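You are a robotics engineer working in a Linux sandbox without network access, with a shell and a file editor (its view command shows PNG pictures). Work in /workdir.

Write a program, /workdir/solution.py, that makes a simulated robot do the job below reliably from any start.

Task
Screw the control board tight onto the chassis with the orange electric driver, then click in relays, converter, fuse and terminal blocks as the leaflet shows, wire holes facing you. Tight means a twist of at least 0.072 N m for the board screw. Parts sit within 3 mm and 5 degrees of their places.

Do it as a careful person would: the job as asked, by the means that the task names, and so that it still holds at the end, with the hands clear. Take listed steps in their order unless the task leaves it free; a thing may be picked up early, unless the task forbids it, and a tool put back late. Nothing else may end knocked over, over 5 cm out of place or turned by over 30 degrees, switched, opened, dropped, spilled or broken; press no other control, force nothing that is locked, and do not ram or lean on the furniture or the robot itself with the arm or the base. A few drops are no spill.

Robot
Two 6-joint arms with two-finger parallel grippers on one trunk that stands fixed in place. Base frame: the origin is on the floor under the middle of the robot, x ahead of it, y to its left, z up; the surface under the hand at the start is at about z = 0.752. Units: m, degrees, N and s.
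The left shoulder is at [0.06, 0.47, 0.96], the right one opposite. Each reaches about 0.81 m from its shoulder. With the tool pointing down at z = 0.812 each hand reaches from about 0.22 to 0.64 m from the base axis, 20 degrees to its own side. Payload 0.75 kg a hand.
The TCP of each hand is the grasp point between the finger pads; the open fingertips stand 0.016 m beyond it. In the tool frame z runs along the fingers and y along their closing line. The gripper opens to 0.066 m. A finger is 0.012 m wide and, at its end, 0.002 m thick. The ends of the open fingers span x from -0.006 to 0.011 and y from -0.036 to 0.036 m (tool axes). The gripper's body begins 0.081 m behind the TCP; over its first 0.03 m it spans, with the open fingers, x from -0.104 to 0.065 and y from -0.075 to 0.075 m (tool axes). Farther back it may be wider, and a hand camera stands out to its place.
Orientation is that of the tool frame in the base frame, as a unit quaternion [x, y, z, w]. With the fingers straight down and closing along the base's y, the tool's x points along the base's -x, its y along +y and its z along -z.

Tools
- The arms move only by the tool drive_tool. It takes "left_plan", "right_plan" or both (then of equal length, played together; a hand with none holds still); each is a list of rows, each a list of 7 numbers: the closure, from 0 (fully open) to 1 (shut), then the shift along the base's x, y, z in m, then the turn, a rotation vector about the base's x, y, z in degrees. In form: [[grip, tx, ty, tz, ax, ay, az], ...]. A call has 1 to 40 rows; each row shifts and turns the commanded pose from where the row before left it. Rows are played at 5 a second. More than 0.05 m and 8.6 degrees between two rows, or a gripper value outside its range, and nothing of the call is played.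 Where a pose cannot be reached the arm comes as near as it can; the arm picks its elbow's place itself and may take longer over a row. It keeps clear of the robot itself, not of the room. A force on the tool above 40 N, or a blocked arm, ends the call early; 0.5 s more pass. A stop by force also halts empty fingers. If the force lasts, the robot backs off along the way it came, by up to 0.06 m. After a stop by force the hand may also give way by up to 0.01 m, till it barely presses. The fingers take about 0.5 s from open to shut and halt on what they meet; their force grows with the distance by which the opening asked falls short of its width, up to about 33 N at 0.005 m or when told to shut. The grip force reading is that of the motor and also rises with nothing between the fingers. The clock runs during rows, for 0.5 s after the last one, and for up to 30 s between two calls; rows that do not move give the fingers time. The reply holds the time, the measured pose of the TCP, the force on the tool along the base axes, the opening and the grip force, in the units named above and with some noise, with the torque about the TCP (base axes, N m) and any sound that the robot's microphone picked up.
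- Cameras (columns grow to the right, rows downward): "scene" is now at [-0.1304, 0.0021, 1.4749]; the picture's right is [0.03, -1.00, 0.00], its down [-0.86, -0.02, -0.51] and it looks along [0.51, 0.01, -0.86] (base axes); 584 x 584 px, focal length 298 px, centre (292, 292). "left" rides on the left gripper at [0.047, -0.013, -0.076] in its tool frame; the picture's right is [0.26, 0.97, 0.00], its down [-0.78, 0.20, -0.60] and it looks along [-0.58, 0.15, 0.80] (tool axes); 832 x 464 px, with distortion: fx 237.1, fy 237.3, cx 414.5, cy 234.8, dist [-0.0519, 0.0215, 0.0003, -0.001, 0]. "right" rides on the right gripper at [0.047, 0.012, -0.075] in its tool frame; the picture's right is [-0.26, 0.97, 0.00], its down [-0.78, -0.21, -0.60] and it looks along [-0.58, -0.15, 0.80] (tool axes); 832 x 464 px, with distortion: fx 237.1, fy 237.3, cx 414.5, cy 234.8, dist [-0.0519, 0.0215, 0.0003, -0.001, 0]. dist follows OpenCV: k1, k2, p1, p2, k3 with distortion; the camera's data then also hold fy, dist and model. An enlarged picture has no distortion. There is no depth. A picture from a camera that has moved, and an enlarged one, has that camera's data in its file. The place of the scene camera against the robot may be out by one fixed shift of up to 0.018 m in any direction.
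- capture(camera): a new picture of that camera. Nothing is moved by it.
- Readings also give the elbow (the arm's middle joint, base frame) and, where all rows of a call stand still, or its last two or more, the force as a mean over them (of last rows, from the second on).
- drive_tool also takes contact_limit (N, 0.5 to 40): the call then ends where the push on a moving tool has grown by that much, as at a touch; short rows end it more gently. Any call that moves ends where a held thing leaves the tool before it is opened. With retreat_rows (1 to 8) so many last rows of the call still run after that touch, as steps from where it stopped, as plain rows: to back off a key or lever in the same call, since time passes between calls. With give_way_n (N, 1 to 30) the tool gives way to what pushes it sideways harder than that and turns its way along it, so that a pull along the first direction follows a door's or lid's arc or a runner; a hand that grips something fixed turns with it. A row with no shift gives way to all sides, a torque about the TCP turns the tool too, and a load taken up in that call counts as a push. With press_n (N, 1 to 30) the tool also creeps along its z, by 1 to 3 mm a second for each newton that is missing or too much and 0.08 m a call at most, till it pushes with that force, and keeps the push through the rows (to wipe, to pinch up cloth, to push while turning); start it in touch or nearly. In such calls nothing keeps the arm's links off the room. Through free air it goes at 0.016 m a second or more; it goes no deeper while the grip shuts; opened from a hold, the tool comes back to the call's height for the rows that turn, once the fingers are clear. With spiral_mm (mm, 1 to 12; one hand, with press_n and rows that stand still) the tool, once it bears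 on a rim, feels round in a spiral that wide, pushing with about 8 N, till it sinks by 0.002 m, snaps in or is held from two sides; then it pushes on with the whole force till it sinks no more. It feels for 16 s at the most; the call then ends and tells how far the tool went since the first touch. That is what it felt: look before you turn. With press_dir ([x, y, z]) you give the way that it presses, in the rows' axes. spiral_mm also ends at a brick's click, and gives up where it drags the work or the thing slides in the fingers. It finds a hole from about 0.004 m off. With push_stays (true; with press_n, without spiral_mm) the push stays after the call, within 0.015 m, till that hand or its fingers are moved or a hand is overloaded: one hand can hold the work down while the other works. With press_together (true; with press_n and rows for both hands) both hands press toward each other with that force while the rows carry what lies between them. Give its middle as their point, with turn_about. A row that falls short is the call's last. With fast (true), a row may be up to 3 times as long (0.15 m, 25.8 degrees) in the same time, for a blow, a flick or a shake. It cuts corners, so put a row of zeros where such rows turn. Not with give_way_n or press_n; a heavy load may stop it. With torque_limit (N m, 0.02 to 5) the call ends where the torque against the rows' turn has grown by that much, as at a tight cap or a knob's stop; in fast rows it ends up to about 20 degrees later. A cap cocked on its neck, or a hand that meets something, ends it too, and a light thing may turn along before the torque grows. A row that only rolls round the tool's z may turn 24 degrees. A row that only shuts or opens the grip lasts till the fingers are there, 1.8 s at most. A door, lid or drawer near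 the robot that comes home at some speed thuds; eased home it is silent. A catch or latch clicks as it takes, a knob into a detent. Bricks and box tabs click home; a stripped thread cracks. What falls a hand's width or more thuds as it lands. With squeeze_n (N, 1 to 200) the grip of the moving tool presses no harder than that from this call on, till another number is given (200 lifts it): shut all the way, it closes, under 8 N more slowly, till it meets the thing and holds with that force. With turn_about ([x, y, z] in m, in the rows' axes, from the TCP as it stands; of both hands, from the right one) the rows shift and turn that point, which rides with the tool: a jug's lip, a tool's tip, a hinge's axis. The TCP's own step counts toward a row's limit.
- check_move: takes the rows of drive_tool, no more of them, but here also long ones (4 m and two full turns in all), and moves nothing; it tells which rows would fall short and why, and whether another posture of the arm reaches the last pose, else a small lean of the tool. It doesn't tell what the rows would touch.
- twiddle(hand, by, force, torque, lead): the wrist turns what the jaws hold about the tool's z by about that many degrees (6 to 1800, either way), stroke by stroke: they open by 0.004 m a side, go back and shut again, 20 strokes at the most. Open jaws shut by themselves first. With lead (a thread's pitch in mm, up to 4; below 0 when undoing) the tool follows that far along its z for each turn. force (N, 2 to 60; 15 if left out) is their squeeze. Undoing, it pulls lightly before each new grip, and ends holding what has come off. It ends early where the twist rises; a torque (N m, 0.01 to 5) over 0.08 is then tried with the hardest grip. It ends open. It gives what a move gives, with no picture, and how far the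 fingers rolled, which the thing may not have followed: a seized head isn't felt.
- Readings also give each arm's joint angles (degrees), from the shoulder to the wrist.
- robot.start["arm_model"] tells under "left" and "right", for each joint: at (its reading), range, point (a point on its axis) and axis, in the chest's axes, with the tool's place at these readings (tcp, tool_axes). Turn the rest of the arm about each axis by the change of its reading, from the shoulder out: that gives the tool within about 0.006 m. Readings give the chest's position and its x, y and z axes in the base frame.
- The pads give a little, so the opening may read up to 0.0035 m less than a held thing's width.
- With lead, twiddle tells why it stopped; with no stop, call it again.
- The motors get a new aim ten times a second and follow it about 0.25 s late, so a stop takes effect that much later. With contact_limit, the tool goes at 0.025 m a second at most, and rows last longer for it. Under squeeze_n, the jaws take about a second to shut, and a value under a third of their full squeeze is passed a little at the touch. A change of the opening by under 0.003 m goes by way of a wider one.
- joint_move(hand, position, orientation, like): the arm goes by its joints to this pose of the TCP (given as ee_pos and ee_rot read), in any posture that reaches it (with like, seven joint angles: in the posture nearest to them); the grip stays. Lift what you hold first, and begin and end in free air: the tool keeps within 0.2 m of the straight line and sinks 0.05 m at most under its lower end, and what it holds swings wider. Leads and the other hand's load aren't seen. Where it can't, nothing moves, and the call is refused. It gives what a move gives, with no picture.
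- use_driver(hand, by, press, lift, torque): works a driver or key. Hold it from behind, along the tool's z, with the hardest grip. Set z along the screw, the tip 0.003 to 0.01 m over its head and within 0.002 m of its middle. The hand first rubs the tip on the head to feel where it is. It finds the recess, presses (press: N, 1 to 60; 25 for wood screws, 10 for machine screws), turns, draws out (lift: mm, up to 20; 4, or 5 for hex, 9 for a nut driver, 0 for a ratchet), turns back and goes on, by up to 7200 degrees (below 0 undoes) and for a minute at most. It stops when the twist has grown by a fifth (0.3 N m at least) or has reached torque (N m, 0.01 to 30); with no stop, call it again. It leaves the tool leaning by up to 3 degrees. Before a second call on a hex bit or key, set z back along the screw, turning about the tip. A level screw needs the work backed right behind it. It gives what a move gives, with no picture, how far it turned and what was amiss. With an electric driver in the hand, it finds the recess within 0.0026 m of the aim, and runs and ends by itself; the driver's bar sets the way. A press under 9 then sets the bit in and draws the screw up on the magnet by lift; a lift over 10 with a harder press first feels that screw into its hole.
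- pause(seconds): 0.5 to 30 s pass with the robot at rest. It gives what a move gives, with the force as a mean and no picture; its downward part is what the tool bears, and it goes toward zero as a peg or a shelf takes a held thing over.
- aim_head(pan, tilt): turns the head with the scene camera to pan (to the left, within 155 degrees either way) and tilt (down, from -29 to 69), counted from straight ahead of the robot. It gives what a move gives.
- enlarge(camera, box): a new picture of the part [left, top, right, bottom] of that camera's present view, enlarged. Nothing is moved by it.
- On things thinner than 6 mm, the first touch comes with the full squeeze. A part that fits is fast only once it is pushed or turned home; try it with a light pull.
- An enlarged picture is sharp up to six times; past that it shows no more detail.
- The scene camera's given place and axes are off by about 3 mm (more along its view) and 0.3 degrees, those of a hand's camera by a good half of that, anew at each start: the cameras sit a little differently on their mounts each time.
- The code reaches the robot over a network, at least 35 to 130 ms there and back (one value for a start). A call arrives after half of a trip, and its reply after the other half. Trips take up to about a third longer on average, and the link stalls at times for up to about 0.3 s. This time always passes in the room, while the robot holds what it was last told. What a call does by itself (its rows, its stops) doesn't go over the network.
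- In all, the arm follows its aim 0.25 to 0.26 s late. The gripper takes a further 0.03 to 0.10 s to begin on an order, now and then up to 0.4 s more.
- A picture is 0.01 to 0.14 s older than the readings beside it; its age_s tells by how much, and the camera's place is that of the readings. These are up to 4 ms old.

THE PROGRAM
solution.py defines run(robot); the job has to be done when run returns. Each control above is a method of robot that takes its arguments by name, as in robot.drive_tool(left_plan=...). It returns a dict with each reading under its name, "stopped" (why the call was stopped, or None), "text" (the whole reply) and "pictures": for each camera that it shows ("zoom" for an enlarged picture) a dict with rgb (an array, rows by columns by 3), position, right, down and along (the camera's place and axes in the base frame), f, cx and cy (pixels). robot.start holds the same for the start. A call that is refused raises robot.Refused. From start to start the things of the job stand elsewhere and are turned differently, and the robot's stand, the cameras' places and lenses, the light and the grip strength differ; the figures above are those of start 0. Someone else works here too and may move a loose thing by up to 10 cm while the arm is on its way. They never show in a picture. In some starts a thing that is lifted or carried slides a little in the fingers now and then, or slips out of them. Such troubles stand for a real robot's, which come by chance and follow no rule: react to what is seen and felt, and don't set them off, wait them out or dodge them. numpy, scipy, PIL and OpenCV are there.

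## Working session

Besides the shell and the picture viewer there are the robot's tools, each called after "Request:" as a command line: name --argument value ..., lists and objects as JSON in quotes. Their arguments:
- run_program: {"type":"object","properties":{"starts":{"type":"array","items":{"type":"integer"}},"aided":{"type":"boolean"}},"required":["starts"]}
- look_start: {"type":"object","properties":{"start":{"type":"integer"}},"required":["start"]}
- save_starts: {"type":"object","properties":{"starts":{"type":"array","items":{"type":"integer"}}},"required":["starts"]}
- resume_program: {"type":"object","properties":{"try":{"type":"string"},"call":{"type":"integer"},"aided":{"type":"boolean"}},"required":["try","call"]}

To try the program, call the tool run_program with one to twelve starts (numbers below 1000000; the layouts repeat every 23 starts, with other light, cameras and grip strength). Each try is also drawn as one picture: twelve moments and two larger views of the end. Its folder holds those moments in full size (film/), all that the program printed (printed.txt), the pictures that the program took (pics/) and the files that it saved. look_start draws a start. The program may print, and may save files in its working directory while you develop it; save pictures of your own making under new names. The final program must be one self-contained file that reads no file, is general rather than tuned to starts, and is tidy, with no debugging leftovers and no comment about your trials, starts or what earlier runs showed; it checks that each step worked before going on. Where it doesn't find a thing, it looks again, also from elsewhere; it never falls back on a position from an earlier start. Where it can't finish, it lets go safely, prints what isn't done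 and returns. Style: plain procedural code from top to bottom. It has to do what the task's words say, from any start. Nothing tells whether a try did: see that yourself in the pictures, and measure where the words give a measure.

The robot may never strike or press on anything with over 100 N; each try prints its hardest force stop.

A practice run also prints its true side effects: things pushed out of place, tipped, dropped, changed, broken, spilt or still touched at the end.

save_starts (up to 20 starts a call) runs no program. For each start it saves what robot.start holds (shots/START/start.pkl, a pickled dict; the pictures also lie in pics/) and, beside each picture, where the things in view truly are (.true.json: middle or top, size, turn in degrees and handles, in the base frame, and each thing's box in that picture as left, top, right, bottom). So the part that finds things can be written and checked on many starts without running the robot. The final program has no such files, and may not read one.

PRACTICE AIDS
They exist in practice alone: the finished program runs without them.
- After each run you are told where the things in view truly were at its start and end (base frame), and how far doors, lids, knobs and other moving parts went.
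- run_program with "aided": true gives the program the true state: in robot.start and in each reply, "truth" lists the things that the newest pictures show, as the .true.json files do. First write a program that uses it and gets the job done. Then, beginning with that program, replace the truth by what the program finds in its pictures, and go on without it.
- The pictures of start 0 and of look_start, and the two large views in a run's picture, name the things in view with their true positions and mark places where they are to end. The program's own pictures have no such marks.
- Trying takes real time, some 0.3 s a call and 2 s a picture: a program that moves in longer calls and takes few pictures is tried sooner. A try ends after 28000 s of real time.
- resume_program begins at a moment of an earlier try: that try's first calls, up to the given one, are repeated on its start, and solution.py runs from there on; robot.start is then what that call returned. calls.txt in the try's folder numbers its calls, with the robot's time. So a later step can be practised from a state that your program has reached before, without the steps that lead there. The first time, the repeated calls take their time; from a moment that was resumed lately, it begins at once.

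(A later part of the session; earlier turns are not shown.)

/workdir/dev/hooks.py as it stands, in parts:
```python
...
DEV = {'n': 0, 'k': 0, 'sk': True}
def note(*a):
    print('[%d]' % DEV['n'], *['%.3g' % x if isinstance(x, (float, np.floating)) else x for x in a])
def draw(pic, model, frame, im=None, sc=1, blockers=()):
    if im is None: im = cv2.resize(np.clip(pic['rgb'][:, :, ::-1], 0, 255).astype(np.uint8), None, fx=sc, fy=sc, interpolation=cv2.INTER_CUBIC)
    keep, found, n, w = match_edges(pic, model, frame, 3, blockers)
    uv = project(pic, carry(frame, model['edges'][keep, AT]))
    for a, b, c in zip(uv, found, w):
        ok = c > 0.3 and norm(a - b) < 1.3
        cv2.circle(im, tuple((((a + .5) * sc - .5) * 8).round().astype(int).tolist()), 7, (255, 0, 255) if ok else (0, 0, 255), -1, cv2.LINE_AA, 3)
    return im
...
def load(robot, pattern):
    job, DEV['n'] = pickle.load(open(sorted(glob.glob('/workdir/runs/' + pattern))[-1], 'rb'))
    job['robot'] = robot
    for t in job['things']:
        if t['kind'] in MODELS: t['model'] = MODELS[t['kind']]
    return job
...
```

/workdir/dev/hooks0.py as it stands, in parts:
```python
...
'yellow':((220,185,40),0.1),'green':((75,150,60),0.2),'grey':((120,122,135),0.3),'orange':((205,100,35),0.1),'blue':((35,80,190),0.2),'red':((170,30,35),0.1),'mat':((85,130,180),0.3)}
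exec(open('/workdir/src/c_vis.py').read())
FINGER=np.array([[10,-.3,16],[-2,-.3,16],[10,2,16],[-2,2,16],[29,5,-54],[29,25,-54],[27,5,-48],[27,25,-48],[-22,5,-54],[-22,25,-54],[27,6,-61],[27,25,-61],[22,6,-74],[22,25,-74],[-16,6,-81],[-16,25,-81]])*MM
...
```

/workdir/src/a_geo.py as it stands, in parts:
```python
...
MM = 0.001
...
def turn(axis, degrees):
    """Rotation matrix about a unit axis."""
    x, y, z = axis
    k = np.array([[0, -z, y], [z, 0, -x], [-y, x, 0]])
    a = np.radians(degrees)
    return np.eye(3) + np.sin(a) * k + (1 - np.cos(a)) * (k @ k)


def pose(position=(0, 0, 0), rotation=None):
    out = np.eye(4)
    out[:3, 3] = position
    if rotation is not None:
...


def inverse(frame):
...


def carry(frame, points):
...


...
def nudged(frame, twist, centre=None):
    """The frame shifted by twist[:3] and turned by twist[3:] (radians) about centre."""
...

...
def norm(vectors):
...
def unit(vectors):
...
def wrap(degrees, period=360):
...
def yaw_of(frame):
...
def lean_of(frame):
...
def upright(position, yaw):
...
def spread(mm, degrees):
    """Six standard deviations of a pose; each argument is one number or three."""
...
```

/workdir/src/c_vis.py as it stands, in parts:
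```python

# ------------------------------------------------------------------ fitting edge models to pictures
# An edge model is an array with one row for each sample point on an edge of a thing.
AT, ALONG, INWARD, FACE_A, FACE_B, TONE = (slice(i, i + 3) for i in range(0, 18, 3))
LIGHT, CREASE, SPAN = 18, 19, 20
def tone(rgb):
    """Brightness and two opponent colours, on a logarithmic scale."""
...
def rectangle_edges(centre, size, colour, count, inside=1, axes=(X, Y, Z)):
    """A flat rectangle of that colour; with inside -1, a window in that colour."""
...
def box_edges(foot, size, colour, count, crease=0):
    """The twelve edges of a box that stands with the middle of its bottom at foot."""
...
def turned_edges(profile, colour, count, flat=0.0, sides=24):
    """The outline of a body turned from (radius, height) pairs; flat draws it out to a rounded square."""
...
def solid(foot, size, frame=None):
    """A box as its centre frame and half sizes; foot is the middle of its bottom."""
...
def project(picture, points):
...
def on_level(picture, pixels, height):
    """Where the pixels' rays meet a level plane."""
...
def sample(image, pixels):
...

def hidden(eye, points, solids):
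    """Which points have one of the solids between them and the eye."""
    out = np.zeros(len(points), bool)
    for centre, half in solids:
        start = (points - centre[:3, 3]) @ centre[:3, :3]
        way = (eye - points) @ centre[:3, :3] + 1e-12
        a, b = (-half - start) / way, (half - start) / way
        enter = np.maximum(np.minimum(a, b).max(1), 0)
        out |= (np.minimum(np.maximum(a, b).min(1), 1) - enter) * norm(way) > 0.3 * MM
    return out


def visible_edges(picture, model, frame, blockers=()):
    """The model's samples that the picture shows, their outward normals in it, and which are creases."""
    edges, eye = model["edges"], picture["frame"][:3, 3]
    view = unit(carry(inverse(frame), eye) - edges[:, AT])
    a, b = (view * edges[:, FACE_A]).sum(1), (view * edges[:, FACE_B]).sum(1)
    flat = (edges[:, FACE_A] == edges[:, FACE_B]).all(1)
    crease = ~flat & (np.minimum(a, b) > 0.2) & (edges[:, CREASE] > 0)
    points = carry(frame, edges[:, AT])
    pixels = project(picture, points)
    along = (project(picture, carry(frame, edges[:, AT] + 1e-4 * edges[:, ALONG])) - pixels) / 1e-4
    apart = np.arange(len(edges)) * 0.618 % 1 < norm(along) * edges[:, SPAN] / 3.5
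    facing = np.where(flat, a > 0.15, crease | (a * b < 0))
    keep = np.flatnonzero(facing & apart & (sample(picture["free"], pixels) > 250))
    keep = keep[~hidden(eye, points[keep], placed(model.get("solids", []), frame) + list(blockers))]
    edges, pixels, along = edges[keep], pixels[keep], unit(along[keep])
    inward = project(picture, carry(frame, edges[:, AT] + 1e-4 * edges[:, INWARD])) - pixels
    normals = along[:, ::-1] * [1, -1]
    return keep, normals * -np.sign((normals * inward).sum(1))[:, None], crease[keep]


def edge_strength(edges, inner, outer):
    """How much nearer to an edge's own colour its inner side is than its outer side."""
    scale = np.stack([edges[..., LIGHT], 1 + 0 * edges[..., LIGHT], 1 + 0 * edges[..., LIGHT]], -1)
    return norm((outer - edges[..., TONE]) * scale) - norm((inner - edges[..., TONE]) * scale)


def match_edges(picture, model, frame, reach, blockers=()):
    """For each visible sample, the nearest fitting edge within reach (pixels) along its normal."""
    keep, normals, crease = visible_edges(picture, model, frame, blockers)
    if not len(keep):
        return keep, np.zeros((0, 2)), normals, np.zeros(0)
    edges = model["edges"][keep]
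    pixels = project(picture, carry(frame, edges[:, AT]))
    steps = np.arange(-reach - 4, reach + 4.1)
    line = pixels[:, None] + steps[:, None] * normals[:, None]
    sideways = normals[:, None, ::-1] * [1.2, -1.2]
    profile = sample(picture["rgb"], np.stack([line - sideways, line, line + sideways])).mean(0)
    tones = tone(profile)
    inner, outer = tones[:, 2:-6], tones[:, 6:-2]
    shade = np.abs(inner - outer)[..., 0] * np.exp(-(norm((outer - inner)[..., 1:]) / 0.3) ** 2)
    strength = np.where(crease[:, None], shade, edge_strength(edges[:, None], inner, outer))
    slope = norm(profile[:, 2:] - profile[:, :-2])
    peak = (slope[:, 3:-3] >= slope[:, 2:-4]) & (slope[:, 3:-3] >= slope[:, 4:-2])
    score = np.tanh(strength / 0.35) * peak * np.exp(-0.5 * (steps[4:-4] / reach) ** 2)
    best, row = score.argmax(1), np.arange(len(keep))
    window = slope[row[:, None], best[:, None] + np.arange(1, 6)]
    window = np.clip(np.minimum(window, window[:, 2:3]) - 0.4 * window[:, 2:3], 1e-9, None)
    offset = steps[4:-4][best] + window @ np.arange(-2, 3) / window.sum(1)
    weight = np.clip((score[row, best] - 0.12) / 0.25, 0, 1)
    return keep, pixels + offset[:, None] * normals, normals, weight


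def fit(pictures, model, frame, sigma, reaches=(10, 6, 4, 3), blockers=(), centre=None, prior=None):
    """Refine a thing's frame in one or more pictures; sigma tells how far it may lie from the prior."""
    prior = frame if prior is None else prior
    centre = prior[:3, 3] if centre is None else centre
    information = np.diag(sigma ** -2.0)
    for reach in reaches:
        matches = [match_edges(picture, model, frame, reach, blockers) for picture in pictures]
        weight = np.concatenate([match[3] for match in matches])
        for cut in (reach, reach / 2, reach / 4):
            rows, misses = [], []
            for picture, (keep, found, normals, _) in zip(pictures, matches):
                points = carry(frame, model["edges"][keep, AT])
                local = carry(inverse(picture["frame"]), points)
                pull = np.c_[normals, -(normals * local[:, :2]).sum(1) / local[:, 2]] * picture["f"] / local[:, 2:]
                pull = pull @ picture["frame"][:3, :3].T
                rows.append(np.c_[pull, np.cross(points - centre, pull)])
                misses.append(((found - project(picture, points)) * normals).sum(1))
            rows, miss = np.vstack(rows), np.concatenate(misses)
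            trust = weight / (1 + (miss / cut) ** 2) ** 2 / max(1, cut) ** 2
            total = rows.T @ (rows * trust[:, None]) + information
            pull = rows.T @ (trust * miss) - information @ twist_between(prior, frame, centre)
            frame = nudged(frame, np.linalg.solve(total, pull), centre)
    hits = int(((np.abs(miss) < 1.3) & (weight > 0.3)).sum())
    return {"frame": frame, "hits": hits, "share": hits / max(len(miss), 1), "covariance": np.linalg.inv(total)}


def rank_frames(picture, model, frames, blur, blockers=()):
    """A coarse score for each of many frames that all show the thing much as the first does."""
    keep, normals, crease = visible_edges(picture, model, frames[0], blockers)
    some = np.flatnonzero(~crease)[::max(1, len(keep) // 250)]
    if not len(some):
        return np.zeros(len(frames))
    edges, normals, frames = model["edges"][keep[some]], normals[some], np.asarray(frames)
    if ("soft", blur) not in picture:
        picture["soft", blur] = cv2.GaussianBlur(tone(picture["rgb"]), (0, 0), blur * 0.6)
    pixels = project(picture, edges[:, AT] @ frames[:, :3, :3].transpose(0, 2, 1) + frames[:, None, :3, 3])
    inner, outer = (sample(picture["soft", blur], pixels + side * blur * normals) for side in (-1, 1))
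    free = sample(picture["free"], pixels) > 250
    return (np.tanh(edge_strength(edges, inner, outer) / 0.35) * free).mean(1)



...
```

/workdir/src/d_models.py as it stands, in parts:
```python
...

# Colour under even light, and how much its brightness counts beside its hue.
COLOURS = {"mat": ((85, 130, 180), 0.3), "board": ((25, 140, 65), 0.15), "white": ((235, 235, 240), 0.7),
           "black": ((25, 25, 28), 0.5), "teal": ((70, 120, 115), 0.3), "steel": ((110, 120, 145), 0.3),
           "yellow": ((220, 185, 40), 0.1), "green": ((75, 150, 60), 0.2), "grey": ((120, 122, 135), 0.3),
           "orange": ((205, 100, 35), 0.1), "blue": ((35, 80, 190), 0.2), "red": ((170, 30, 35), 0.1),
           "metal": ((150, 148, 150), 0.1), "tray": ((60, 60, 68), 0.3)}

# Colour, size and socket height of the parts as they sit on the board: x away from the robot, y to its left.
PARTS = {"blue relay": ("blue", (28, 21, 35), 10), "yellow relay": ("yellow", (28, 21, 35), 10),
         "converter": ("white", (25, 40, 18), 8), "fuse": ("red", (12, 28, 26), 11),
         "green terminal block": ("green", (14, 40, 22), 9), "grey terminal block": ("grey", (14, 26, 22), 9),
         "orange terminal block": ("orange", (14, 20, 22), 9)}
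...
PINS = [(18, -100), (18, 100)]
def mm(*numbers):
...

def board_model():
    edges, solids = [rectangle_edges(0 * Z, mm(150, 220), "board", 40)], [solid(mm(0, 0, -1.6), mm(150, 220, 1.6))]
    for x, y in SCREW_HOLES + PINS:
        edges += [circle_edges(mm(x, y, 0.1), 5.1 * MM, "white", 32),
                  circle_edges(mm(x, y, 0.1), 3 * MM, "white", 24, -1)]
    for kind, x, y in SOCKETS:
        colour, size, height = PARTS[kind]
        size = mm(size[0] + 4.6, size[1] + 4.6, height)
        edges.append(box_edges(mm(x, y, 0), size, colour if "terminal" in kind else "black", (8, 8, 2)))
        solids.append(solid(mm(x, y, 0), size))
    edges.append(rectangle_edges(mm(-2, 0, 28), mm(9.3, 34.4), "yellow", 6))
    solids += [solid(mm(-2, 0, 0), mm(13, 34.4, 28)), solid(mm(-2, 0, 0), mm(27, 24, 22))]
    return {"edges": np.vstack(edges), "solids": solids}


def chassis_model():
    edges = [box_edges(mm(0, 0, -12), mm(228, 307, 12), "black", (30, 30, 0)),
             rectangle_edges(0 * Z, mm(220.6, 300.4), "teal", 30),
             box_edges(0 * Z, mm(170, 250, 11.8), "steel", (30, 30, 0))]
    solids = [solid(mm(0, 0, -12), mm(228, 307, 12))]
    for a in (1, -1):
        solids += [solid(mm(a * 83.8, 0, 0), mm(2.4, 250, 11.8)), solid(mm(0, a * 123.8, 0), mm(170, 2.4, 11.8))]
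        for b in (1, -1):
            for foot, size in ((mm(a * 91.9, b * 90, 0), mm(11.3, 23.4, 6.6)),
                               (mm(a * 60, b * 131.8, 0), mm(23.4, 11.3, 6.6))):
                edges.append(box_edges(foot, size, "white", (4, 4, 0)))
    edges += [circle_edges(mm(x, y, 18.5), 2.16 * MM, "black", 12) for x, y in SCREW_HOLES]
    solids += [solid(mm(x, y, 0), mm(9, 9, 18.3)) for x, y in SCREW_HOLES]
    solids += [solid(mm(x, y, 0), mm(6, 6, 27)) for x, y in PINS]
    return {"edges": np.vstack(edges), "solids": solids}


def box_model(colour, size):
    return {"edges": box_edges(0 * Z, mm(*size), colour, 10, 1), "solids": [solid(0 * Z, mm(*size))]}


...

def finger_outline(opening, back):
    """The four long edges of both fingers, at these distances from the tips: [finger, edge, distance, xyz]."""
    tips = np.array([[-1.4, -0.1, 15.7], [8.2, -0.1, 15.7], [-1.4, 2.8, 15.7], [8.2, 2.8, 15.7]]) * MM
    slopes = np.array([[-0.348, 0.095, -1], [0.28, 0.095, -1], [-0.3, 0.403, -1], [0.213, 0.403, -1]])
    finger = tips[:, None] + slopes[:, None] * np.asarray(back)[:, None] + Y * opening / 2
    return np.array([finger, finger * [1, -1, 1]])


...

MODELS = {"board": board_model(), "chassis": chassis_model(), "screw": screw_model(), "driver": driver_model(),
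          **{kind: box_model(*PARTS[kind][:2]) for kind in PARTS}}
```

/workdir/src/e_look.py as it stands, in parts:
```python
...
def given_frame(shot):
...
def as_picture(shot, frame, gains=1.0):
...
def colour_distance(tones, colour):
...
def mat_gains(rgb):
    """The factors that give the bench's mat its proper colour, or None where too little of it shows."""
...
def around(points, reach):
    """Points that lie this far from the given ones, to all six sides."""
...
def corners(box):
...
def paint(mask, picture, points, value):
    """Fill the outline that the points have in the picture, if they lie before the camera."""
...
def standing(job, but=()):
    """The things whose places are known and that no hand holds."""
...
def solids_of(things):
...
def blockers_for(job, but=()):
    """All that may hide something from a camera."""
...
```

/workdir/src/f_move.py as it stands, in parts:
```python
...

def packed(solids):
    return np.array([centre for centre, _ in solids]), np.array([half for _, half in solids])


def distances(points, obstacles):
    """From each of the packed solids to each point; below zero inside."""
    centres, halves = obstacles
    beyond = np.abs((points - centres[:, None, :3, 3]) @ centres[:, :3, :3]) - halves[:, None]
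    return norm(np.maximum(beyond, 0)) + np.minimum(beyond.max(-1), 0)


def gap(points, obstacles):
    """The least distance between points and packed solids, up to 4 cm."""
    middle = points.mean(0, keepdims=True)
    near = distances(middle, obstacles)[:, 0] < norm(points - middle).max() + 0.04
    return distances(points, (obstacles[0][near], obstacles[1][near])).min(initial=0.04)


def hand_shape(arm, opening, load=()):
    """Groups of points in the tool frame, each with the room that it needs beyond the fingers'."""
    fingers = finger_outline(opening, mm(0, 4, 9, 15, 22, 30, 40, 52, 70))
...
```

View /workdir/view/a.jpg

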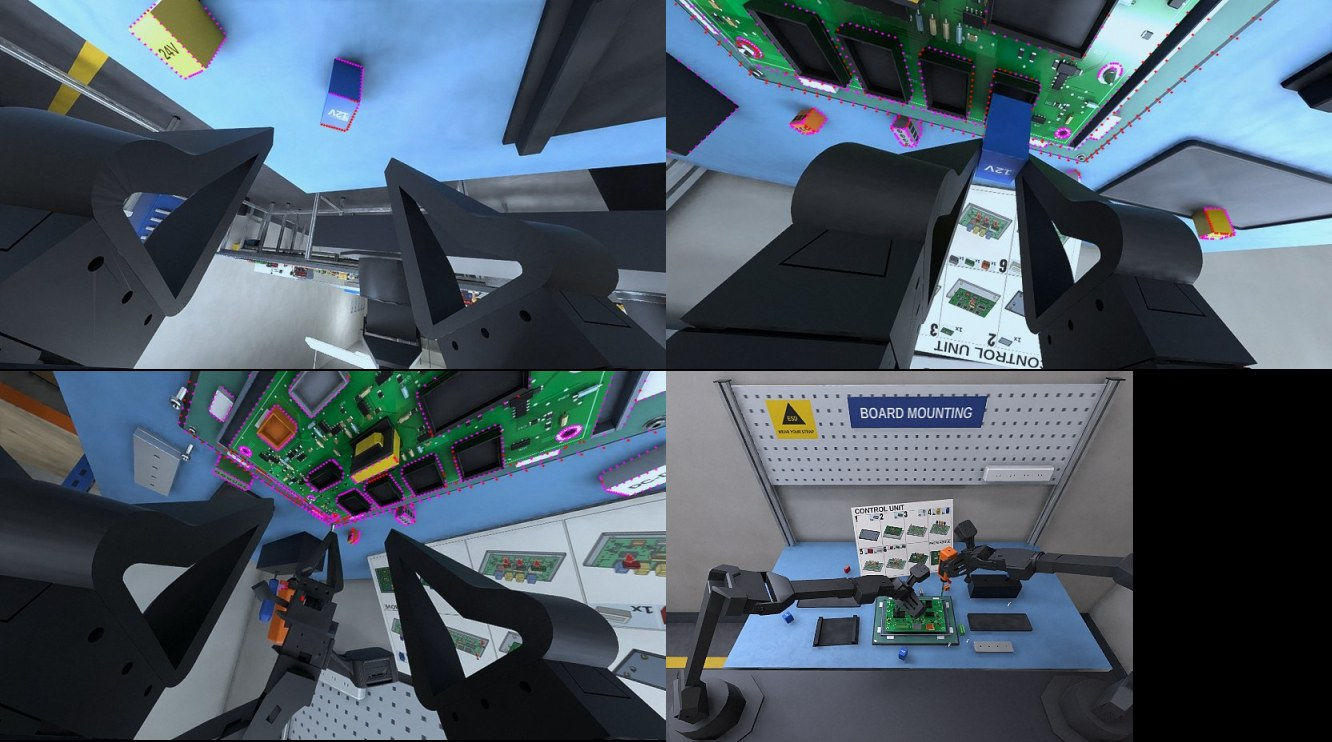

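```bash
cd /workdir; python3 - <<'E'
import re
s=open('src/d_models.py').read()
a=s.index('# Colour under even light');b=s.index('# Colour, size and socket')
s=s[:a]+'''# Colour under even light, and how much its brightness counts beside its hue.
COLOURS = {"mat": ((95, 130, 168), 0.2), "board": ((28, 130, 58), 0.15), "white": ((230, 228, 226), 0.7),
           "black": ((24, 24, 25), 0.5), "teal": ((72, 117, 108), 0.3), "steel": ((118, 125, 142), 0.3),
           "yellow": ((210, 170, 32), 0.1), "green": ((62, 125, 52), 0.2), "grey": ((112, 114, 120), 0.3),
           "orange": ((190, 85, 26), 0.1), "blue": ((32, 68, 150), 0.2), "red": ((160, 28, 32), 0.1),
           "metal": ((150, 150, 152), 0), "tray": ((48, 47, 50), 0.4)}
MAT = 0.74

'''+s[b:]
a=s.index('def mm(');b=s.index('def board_model')
s=s[:b]+'''def new_model(edges, solids, colour, middle, size, rests):
    """middle and size tell where the colour is; rests are the ways that it can lie: (turn, height of the middle
    over the ground, degrees round the vertical after which it looks the same)."""
    return {"edges": np.vstack(edges), "solids": solids, "colour": colour, "middle": mm(*middle), "size": size * MM,
            "rests": rests}


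'''+s[b:]
s=s.replace('''solid(mm(-2, 0, 0), mm(27, 24, 22))]
    return {"edges": np.vstack(edges), "solids": solids}''','''solid(mm(-2, 0, 0), mm(27, 24, 22))]
    return new_model(edges, solids, "board", (0, 0, 0), 185, [(np.eye(3), 21.6, 360)])''')
s=s.replace('''for x, y in PINS]
    return {"edges": np.vstack(edges), "solids": solids}''','''for x, y in PINS]
    return new_model(edges, solids, "teal", (0, 0, 0), 330, [(np.eye(3), 12, 180)])''')
a=s.index('def box_model');b=s.index('def finger_outline')
s=s[:a]+'''def box_model(colour, size, topples=False):
    x, y, z = size
    rests = [(np.eye(3), z / 2, 180)] + topples * [(turn(Y, 90), x / 2, 180), (turn(X, 90), y / 2, 180)]
    return new_model([box_edges(0 * Z, mm(*size), colour, 10 if topples else 24, topples)], [solid(0 * Z, mm(*size))],
                     colour, (0, 0, z / 2), norm(size) * 0.7, rests)


def holder_model():
    """The driver stands in the hole at +y, a hand screwdriver in the other one."""
    model = box_model("black", (70, 190, 70))
    model["solids"].append(solid(mm(0, -43, 0), mm(36, 36, 198)))
    return model


def tray_model(x, y):
    solids = [solid(0 * Z, mm(x, y, 4))]
    for side in (-1, 1):
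        solids += [solid(mm(side * (x - 4) / 2, 0, 0), mm(4, y, 9)), solid(mm(0, side * (y - 4) / 2, 0), mm(x, 4, 9))]
    return new_model([box_edges(0 * Z, mm(x, y, 9), "tray", (16, 30, 0))], solids, "tray", (0, 0, 4), (x + y) / 2,
                     [(np.eye(3), 4, 180)])


def leaflet_model():
    """A sheet that leans back from its lower edge."""
    up = turn(Y, 30) @ Z
    edges = [rectangle_edges(up * 0.1485 + Z * 0.006, mm(297, 420), "white", 40, axes=(up, Y, np.cross(up, Y)))]
    solids = [(pose(up * 0.1485 + mm(6, 0, 2), turn(Y, 30)), mm(6, 212, 152)), solid(mm(150, 0, 0), mm(80, 424, 190))]
    return new_model(edges, solids, "white", (74, 0, 135), 380, [(np.eye(3), 135, 360)])


def screw_model():
    """The tip is the origin."""
    profile = [(0, 0), (2.1, 0), (2.45, 0.5), (2.45, 16), (4.5, 16), (4.5, 18.5), (3.2, 20), (0, 20)]
    solids = [solid(0 * Z, mm(3.4, 3.4, 16)), solid(mm(0, 0, 16), mm(6.4, 6.4, 3))]
    return new_model([turned_edges(profile, "metal", 30, sides=32)], solids, "metal", (0, 0, 12), 15,
                     [(np.eye(3), 12, 1), (turn(Y, 82), 4, 360)])


def driver_model():
    """The tip of the bit is the origin."""
    handle = [(0, 112), (0.1, 112), (3, 112.8), (5.2, 115), (6, 118), (6, 214), (5.2, 217), (3, 219.2), (0.1, 220),
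              (0, 220)]
    bit = [(0, 0), (0.6, 0), (3, 5), (3, 84)]
    solids = [solid(0 * Z, mm(1, 1, 86)), solid(mm(0, 0, 86), mm(24, 24, 26)), solid(mm(0, 0, 96), mm(76, 10, 12)),
              solid(mm(0, 0, 114), mm(38, 38, 104))]
    return new_model([turned_edges(handle, "orange", 36, 15 * MM), turned_edges(bit, "black", 60)], solids, "orange",
                     (0, 0, 166), 75, [(np.eye(3), 172, 90), (turn(X, 90), 21, 360)])


'''+s[b:]
a=s.index('MODELS = {')
s=s[:a]+'''# In the order in which they are looked for.
MODELS = {"chassis": chassis_model(), "driver": driver_model(), "holder": holder_model(), "leaflet": leaflet_model(),
          "board": board_model(), "relay tray": tray_model(125, 260), "terminal tray": tray_model(80, 230),
          "screw plate": box_model("grey", (40, 130, 12)),
          **{kind: box_model(*PARTS[kind][:2], True) for kind in PARTS}, "screw": screw_model()}
'''
open('src/d_models.py','w').write(s)

s=open('src/c_vis.py').read()
s=s.replace('''def edge_strength(edges, inner, outer):
    """How much nearer to an edge's own colour its inner side is than its outer side."""
    scale = np.stack([edges[..., LIGHT], 1 + 0 * edges[..., LIGHT], 1 + 0 * edges[..., LIGHT]], -1)
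    return norm((outer - edges[..., TONE]) * scale) - norm((inner - edges[..., TONE]) * scale)
''','''def edge_strength(edges, inner, outer, backdrop):
    """How much nearer to an edge's own colour its inner side is than its outer side. Bare metal has no colour of its
    own: there it counts how much more the inner side stands out from the backdrop."""
    scale = np.stack([edges[..., LIGHT], 1 + 0 * edges[..., LIGHT], 1 + 0 * edges[..., LIGHT]], -1)
    coloured = norm((outer - edges[..., TONE]) * scale) - norm((inner - edges[..., TONE]) * scale)
    return np.where(edges[..., LIGHT] > 0, coloured, norm(inner - backdrop) - norm(outer - backdrop))
''')
s=s.replace("edge_strength(edges[:, None], inner, outer))","edge_strength(edges[:, None], inner, outer, tones[:, -1:]))")
s=s.replace('''    inner, outer = (sample(picture["soft", blur], pixels + side * blur * normals) for side in (-1, 1))
    free = sample(picture["free"], pixels) > 250
    return (np.tanh(edge_strength(edges, inner, outer) / 0.35) * free).mean(1)

''','''    sides = [sample(picture["soft", blur], pixels + side * blur * normals) for side in (-1, 1, 2.5)]
    free = sample(picture["free"], pixels) > 250
    return (np.tanh(edge_strength(edges, *sides) / 0.35) * free).mean(1)
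''')
a=s.index('def hidden(');b=s.index('def visible_edges')
s=s[:a]+'''def packed(solids):
    return np.reshape([centre for centre, _ in solids], (-1, 4, 4)), np.reshape([half for _, half in solids], (-1, 3))


def hidden(eye, points, solids):
    """Which points have one of the solids between them and the eye."""
    if not len(points):
        return np.zeros(0, bool)
    centres, halves = packed(solids)
    middle = points.mean(0)
    near = norm(np.cross(centres[:, :3, 3] - middle, unit(eye - middle))) < norm(halves) + norm(points - middle).max()
    centres, halves = centres[near], halves[near, None]
    start = (points - centres[:, None, :3, 3]) @ centres[:, :3, :3]
    way = (eye - points) @ centres[:, :3, :3] + 1e-12
    a, b = (-halves - start) / way, (halves - start) / way
    enter = np.maximum(np.minimum(a, b).max(-1), 0)
    return ((np.minimum(np.maximum(a, b).min(-1), 1) - enter) * norm(way) > 0.3 * MM).any(0)


'''+s[b:]
s=s.replace('''    return {"frame": frame, "hits": hits, "share": hits / max(len(miss), 1), "covariance": np.linalg.inv(total)}''','''    return {"frame": frame, "hits": hits, "shown": len(miss), "share": hits / max(len(miss), 1),
            "covariance": np.linalg.inv(total)}''')
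open('src/c_vis.py','w').write(s)
s=open('src/f_move.py').read()
a=s.index('def packed(');b=s.index('def distances(')
s=s[:a]+s[b:]
open('src/f_move.py','w').write(s)
E
cat > src/g_find.py <<'E'


# ------------------------------------------------------------------ finding things

def new_thing(kind, frame=None, model=None):
    return {"kind": kind, "frame": frame, "model": model or MODELS[kind], "seat": None, "marks": np.zeros(2)}


def things_of(job, kind):
    return [thing for thing in job["things"] if thing["kind"] == kind]


def middle_of(thing):
    return carry(thing["frame"], thing["model"]["middle"])


def bench_tiles(view):
    """Rows of boxes that cover the bench in the scene camera's view."""
    whole = len(view["free"])
    pixels = np.clip(project(view, [[0.2, 0.72, MAT], [0.2, -0.72, MAT], [0.95, 0, MAT + 0.28]]), 0, whole)
    side = round(whole * view["f"] / 1400)
    counts = np.minimum(np.ceil(np.ptp(pixels, axis=0) / side), whole // side).astype(int)
    left, top = np.clip((pixels.min(0) + pixels.max(0) - counts * side) // 2, 0, whole - counts * side).astype(int)
    return [[[x, y, x + side, y + side] for x in range(left, left + counts[0] * side, side)]
            for y in range(top, top + counts[1] * side, side)]


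def bench_picture(job):
    """The whole bench, put together from enlarged pictures that are evened out by a wide one."""
    wide = job["robot"].capture(camera="scene")["pictures"]["scene"]["rgb"]
    shots = [[job["robot"].enlarge(camera="scene", box=box)["pictures"]["zoom"] for box in row] for row in job["tiles"]]
    rgb = np.vstack([np.hstack([shot["rgb"] * np.float32(wide[y0:y1, x0:x1].mean((0, 1)) / shot["rgb"].mean((0, 1)))
                                for shot, (x0, y0, x1, y1) in zip(*row)]) for row in zip(shots, job["tiles"])])
    if job["gains"] is None:
        job["gains"] = mat_gains(rgb)
    return as_picture(dict(shots[0][0], rgb=rgb), job["scene"]["frame"], job["gains"])


def cut_out(picture, points, most):
    """The part of a picture round the points, reduced to so many pixels a side at most."""
    whole = np.array(picture["free"].shape[::-1])
    pixels = project(picture, points)
    low = np.clip(pixels.min(0) - 16, 0, whole - 32).astype(int)
    high = np.clip(pixels.max(0) + 16, low + 32, whole).astype(int)
    step = int((high - low).max() // most) + 1
    size = np.maximum((high - low) // step, 1)
    part = slice(low[1], low[1] + size[1] * step), slice(low[0], low[0] + size[0] * step)
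    return {"frame": picture["frame"], "f": picture["f"] / step, "centre": (picture["centre"] + 0.5 - low) / step - 0.5,
            **{key: cv2.resize(picture[key][part], size, interpolation=cv2.INTER_AREA) for key in ("rgb", "free")}}


def looks(tones, colour):
    """Where no other colour fits much better than this one."""
    best = np.min([colour_distance(tones, other) for other in COLOURS if other != "metal"], 0)
    return colour_distance(tones, colour) < np.minimum(1.3 * best + 0.05, 0.6)


def bench_grid(step, height):
    x, y = np.meshgrid(np.arange(0.2, 1.0, step), np.arange(-0.74, 0.74, step), indexing="ij")
    return np.stack([x, y, np.full_like(x, height)], -1)


def unexplained(job, picture):
    """Where the picture shows none of the known things, but for trays and for changes on the chassis."""
    mask = picture["free"].copy()
    for thing in standing(job):
        if thing["kind"] in ("chassis", "board", "board rest", "screw plate"):
            paint(mask, picture, np.vstack([corners(box) for box in solids_of([thing])]), 0)
    if "changed" in picture:
        mask |= picture["changed"] & picture["free"]
    for thing in standing(job):
        if thing["kind"] in ("driver", "holder", "leaflet", "screw", *PARTS):
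            for box in solids_of([thing]):
                paint(mask, picture, around(corners(box), 2.5 * MM), 0)
    return mask


def likely_spots(job, picture, model):
    """Places on the bench where the picture has a patch of the model's colour and size, the clearest first."""
    cells = 12
    grid = bench_grid(model["size"] / cells, MAT + model["rests"][0][1] * MM)
    pixels = project(picture, grid)
    rgb = sample(picture["rgb"], pixels)
    tones = tone(rgb)
    if model["colour"] == "metal":
        backdrop = tone(cv2.medianBlur(np.clip(rgb, 0, 255).astype(np.uint8), cells + 3))
        patch = (norm(tones - backdrop) > 0.2) & (norm(tones[..., 1:]) < 0.25) & (rgb.mean(-1) > 55)
    else:
        patch = looks(tones, model["colour"])
    patch = np.float32(patch & (sample(unexplained(job, picture), pixels) > 250))
    if model["size"] < 0.05:
        patch *= job["bench"][np.ix_(*(np.arange(n) * m // n for n, m in zip(patch.shape, job["bench"].shape)))]
    response = cv2.GaussianBlur(cv2.blur(patch, (cells + 1,) * 2) - cv2.blur(patch, (3 * cells + 1,) * 2), (0, 0), 1.5)
    peaks = (response == cv2.dilate(response, np.ones((7, 7)))) & (response > 0.035)
    return grid[peaks][np.argsort(-response[peaks])]


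def resting_place(job, picture, spot, height):
    """Where the ray to the spot first comes to this height over the mat or something flat on it."""
    pixel, best = project(picture, spot), None
    for centre, half in solids_of(standing(job)):
        point = on_level(picture, pixel, centre[2, 3] + half[2] + height)
        flat = centre[2, 2] > 0.99 and half[:2].min() > 0.019
        if flat and np.all(np.abs(carry(inverse(centre), point))[:2] < half[:2]):
            best = point if best is None or point[2] > best[2] else best
    return spot if best is None else best


def merit(found):
    return (found["hits"] - 0.3 * found["shown"]) / np.sqrt(found["shown"] + 20)


def match_near(job, picture, model, spot, blockers):
    """The best fit of the model near the spot, however it lies and is turned."""
    size, small = model["size"], model["size"] < 0.05
    reach = norm(model["edges"][:, AT] - model["middle"]).max() + 0.4 * size
    coarse, fine = (cut_out(picture, around(spot, reach), most) for most in (200, 900))
    blur = max(1.2, round(size / 14 * coarse["f"] / carry(inverse(coarse["frame"]), spot)[2], 1))
    steps = sorted(range(-4, 5), key=abs)
    offsets = np.array([pose((x * size / 14, y * size / 14, 0)) for x in steps for y in steps])
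    starts = []
    for rotation, height, period in model["rests"]:
        level = on_level(picture, project(picture, spot), MAT + height * MM)
        middle = resting_place(job, picture, spot, height * MM) if small else level
        ranked = []
        for yaw in range(0, period, 12):
            frames = offsets @ upright(middle, wrap(yaw, period)) @ pose(rotation=rotation) @ pose(-model["middle"])
            scores = rank_frames(coarse, model, frames, blur, blockers)
            ranked.append((scores.max(), frames[scores.argmax()]))
        starts += sorted(ranked, key=lambda entry: -entry[0])[:3]
    fits = []
    for score, frame in starts:
        if score > 0.1:
            middle = carry(frame, model["middle"])
            sigma = spread((size * 100, size * 100, 0.05), (0.3, 0.3, 8))
            frame = fit([coarse], model, frame, sigma, (round(2 * blur) + 1, 4, 3), blockers, middle)["frame"]
            fits.append(fit([fine], model, frame, sigma if small else spread(5, 1), (7, 5, 4, 3), blockers, middle))
    return max(fits, key=merit, default=None)


def is_convincing(picture, model, found, blockers):
    """Whether enough edges fit, and a part has its own colour between them."""
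    if found is None or found["share"] < 0.5 or found["hits"] < 12:
        return False
    if model["size"] > 0.05 or model["colour"] == "metal":
        return True
    points = carry(found["frame"], model["middle"] + 0.75 * (model["edges"][:, AT] - model["middle"]))
    points = points[~hidden(picture["frame"][:3, 3], points, blockers)]
    return looks(tone(sample(picture["rgb"], project(picture, points))), model["colour"]).mean() > 0.4


def read_marks(job, picture, thing):
    """Tell a part's top by its print or screws, and a terminal block's front by its wire holes; turn its frame to
    suit. thing["marks"] sums up how clearly the front and the top have been seen."""
    (centre, half), = solids_of([thing])
    eye, blockers = picture["frame"][:3, 3], blockers_for(job, [thing])
    grid = np.stack(np.meshgrid(*[np.linspace(-0.7, 0.7, 15)] * 2), -1).reshape(-1, 2)
    for i, (axis, marked) in enumerate(((0, -1), (2, 1))):
        side = np.sign((eye - centre[:3, 3]) @ centre[:3, axis])
        points = carry(centre, np.insert(grid, axis, side, 1) * half)
        facing = unit(eye - points.mean(0)) @ centre[:3, axis] * side
        pixels = project(picture, points)
        shown = (sample(picture["free"], pixels) > 250) & ~hidden(eye, points, blockers)
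        if facing > 0.25 and shown.mean() > 0.7:
            shades = tone(sample(picture["rgb"], pixels[shown]))[:, 0]
            plane = np.c_[grid[shown], np.ones(shown.sum())]
            busy = np.ptp(np.percentile(shades - plane @ np.linalg.lstsq(plane, shades, rcond=None)[0], [4, 96]))
            note("marks", thing["kind"], axis, side, facing, busy)  # DEV
            thing["marks"][i] += side * marked * np.clip((busy - 0.3) / 0.15, -1, 1) * min(2 * facing, 1)
    for mark, axis in zip(thing["marks"], (Z, X)):
        if mark < 0:
            thing["frame"] = nudged(thing["frame"], np.r_[0 * Z, thing["frame"][:3, :3] @ axis * np.pi], centre[:3, 3])
    thing["marks"] = np.abs(thing["marks"])


def find_missing(job, picture):
    """Look in the picture for each thing whose place isn't known."""
    for kind, model in MODELS.items():
        for thing in things_of(job, kind):
            if thing["frame"] is not None:
                continue
            blockers, best = blockers_for(job), None
            for spot in likely_spots(job, picture, model)[:24 if kind == "screw" else 5]:
                found = match_near(job, picture, model, spot, blockers)
                good = is_convincing(picture, model, found, blockers)
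                found and note("  try", kind, spot, found["hits"], found["share"], merit(found), good)  # DEV
                if good and (best is None or merit(found) > merit(best)):
                    best = found
                if good and found["share"] > 0.8:
                    break
            if best is None:
                break
            thing["frame"], thing["marks"] = best["frame"], np.zeros(2)
            if kind in PARTS:
                read_marks(job, picture, thing)
            elif kind == "chassis":
                level_scene(job, picture, thing)
            note("found", kind, middle_of(thing) * 1000, yaw_of(thing["frame"]), lean_of(thing["frame"]), best["hits"], best["share"])  # DEV


def level_scene(job, picture, chassis):
    """The chassis lies level on the mat: that tells how the scene camera truly sits, and then where the bench is."""
    level = upright([*chassis["frame"][:2, 3], MAT + 12 * MM], wrap(yaw_of(chassis["frame"]), 180))
    seen = chassis["frame"] @ upright(0 * Z, 180 * round((yaw_of(level) - yaw_of(chassis["frame"])) / 180))
    picture["frame"] = job["scene"]["frame"] = level @ inverse(seen) @ picture["frame"]
    chassis["frame"] = level
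    map_mat(job, picture)
    outline = max(cv2.findContours(job["bare"], cv2.RETR_EXTERNAL, cv2.CHAIN_APPROX_SIMPLE)[0], key=cv2.contourArea)
    job["bench"] = cv2.fillConvexPoly(np.zeros_like(job["bare"]), cv2.convexHull(outline), 1)


def map_mat(job, picture):
    """Note where the mat is bare, in cells of 4 mm."""
    job["bare"] = np.uint8(looks(tone(sample(picture["rgb"], project(picture, bench_grid(4 * MM, MAT)))), "mat"))
E
cat > dev/tfind.py <<'E'
exec(open('/workdir/dev/env.py').read())
import io,contextlib
NAMES={'white converter':'converter','red fuse carrier':'fuse','board screw':'screw','control board':'board','control chassis':'chassis','electric cross screwdriver':'driver'}
def fresh(p):
    job={'arms':[],'scene':dict(p),'things':[new_thing('bench',np.eye(4),{'solids':[solid(0*Z,(3,3,MAT))]})]}
    job['things']+=[new_thing(k) for k in MODELS for _ in range(4 if k=='screw' else 2 if k.endswith(' relay') else 1)]
    return job
ims=[]
for f in sys.argv[1:]:
    d=pickle.load(open(f,'rb'));g=mat_gains(d['big']['rgb']);p=as_picture(d['big'],given_frame(d['big']),g)
    T=list({(t['name'],tuple(t['centre'])):t for t in d['truth']+d['truth0']}.values())
    job=fresh(p);t0=time.time();o=io.StringIO()
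    with contextlib.redirect_stdout(o): find_missing(job,p)
    open('/tmp/find_%s.txt'%f.split('/')[-2],'w').write(o.getvalue())
    out=[];E=[]
    for t in job['things'][1:]:
        if t['frame'] is None: out.append('MISSING '+t['kind']);continue
        c=[x for x in T if NAMES.get(x['name'],x['name'])==t['kind']]
        if not c: continue
        m=middle_of(t) if t['kind']!='screw' else carry(t['frame'],mm(0,0,10));x=min(c,key=lambda x:norm(x['centre']-m));E.append(((m-x['centre'])*1000,t,x))
    off=np.median([e[0] for e in E],0)*[1,1,0]
    for e,t,x in E:
        e=e-off;dy=0 if t['kind']=='screw' else wrap(yaw_of(t['frame'])-x['yaw']-90,360 if 'block' in t['kind'] or t['kind']=='board' else 180)
        if t['model']['size']>.05: e[2]=0
        if norm(e)>3 or abs(dy)>3 or abs(lean_of(t['frame'])-x['tilt'])>4 or (t['kind'] in PARTS and (t['marks'][1]<.5 or 'block' in t['kind'] and t['marks'][0]<.5)): out.append('%s %s yaw %.0f lean %.0f/%d %s'%(t['kind'],e.round(1),dy,lean_of(t['frame']),x['tilt'],t['marks']))
    print(f.split('/')[-2],'%.1fs'%(time.time()-t0),off.round(1),*out,sep=' | ')
    im=None
    for t in job['things'][1:]:
        if t['frame'] is not None: im=draw(p,t['model'],t['frame'],im,1,blockers_for(job,[t]))
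    cv2.imwrite('/workdir/view/find_%s.jpg'%f.split('/')[-2],im)
E
python3 dev/tfind.py runs/010_start*/pano.pkl
```

```text
010_start1 | 11.0s | [ 7.3 -1.9 -0. ] | MISSING driver | MISSING terminal tray | MISSING screw plate | converter [ 3.3  1.8 -4. ] yaw 1 lean 0/0 [0. 1.] | green terminal block [ 3.3 -1.1 -4. ] yaw 0 lean 0/0 [1. 1.] | grey terminal block [-52.5  22.   -4. ] yaw 22 lean 90/0 [0.96 0.  ] | orange terminal block [-1.2 -0.1 -0. ] yaw 180 lean 0/0 [0. 1.] | screw [330.  362.9  -6.3] yaw 0 lean 82/0 [0. 0.] | screw [138.5 593.8  -6.3] yaw 0 lean 82/0 [0. 0.]Traceback (most recent call last):
  File "/workdir/dev/tfind.py", line 13, in <module>
    with contextlib.redirect_stdout(o): find_missing(job,p)
                                        ~~~~~~~~~~~~^^^^^^^
  File "/workdir/src/g_find.py", line 183, in find_missing
    for spot in likely_spots(job, picture, model)[:24 if kind == "screw" else 5]:
                ~~~~~~~~~~~~^^^^^^^^^^^^^^^^^^^^^
  File "/workdir/src/g_find.py", line 92, in likely_spots
    patch *= job["bench"][np.ix_(*(np.arange(n) * m // n for n, m in zip(patch.shape, job["bench"].shape)))]
             ~~~^^^^^^^^^
KeyError: 'bench'
```

```bash
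cd /workdir; cut -c5-100 /tmp/find_010_start1.txt | grep -v found | awk '{c[$2]++; if (c[$2]<=6) print}' | head -70
```

```text
  try chassis [0.53 0.03 0.75] 335 0.788 9.84 True
  try chassis [ 1.   -0.05  0.75] 47 0.118 -3.53 False
  try driver [ 0.73 -0.31  0.91] 72 0.439 1.68 False
  try driver [0.2  0.48 0.91] 22 0.121 -2.29 False
  try driver [0.2  0.32 0.91] 39 0.198 -1.36 False
  try driver [0.2  0.58 0.91] 36 0.288 -0.125 False
  try driver [ 0.2  -0.33  0.91] 42 0.208 -1.25 False
  try holder [ 0.69 -0.34  0.78] 117 0.959 6.75 True
  try leaflet [0.9  0.02 0.88] 160 1 8.35 True
  try board [0.45 0.28 0.76] 584 0.942 15.7 True
  try relay tray [ 0.67 -0.74  0.74] 0 0 -1.7 False
  try relay tray [0.42 0.74 0.74] 17 0.274 -0.177 False
  try relay tray [ 0.2  -0.02  0.74] 30 0.556 1.6 True
  try relay tray [ 0.2  -0.52  0.74] 21 0.5 1.07 True
  try relay tray [ 0.55 -0.29  0.74] 14 0.259 -0.256 False
  try terminal tray [0.42 0.73 0.74] 44 0.478 1.55 False
  try terminal tray [ 0.63 -0.74  0.74] 0 0 -1.7 False
  try terminal tray [0.2  0.04 0.74] 30 0.462 1.14 False
  try terminal tray [ 0.2  -0.51  0.74] 15 0.417 0.561 False
  try terminal tray [0.64 0.27 0.74] 26 0.426 0.856 False
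  try screw plate [0.64 0.26 0.75] 36 0.456 1.24 False
  try screw plate [0.64 0.39 0.75] 13 0.245 -0.339 False
  try screw plate [0.58 0.73 0.75] 2 0.0328 -1.81 False
  try screw plate [0.38 0.73 0.75] 36 0.375 0.669 False
  try blue relay [0.62 0.48 0.76] 70 0.886 4.65 True
marks blue relay 0 -1 0.734 0.144
marks blue relay 2 1 0.624 0.764
  try blue relay [0.69 0.11 0.76] 56 1 4.5 True
marks blue relay 0 -1 0.745 0.119
marks blue relay 2 1 0.652 0.848
  try yellow relay [0.76 0.31 0.76] 62 0.838 4.11 True
marks yellow relay 0 -1 0.574 0.0896
marks yellow relay 2 1 0.605 0.678
  try yellow relay [0.4  0.01 0.76] 64 0.985 4.83 True
marks yellow relay 2 1 0.805 0.8
  try converter [0.64 0.35 0.75] 61 1 4.74 True
marks converter 2 1 0.656 0.66
  try fuse [0.54 0.5  0.75] 52 1 4.29 True
marks fuse 0 -1 0.728 0.109
marks fuse 2 1 0.654 0.983
  try green terminal block [ 0.52 -0.22  0.75] 46 0.902 3.64 True
marks green terminal block 0 -1 0.664 0.729
marks green terminal block 2 1 0.731 0.536
  try grey terminal block [ 0.41 -0.32  0.75] 36 0.514 1.58 True
  try grey terminal block [ 0.4  -0.22  0.75] 45 0.634 2.48 True
  try grey terminal block [1.   0.63 0.75] 21 0.568 1.31 True
  try grey terminal block [1.   0.6  0.75] 26 0.565 1.5 True
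  try grey terminal block [ 1.   -0.6   0.75] 24 0.522 1.26 True
marks grey terminal block 0 -1 0.788 0.155
  try orange terminal block [ 0.81 -0.33  0.75] 21 0.429 0.758 False
  try orange terminal block [ 0.37 -0.14  0.75] 45 0.978 3.84 True
marks orange terminal block 2 1 0.815 0.61
  try screw [ 0.47 -0.24  0.75] 14 0.56 0.969 True
  try screw [ 0.47 -0.41  0.75] 18 0.75 1.63 True
```

```bash
cd /workdir; python3 -c "
import cv2;im=cv2.imread('view/find_010_start1.jpg');cv2.imwrite('view/a.jpg',im[50:900,500:2000])"
```

```text
(no output)
```

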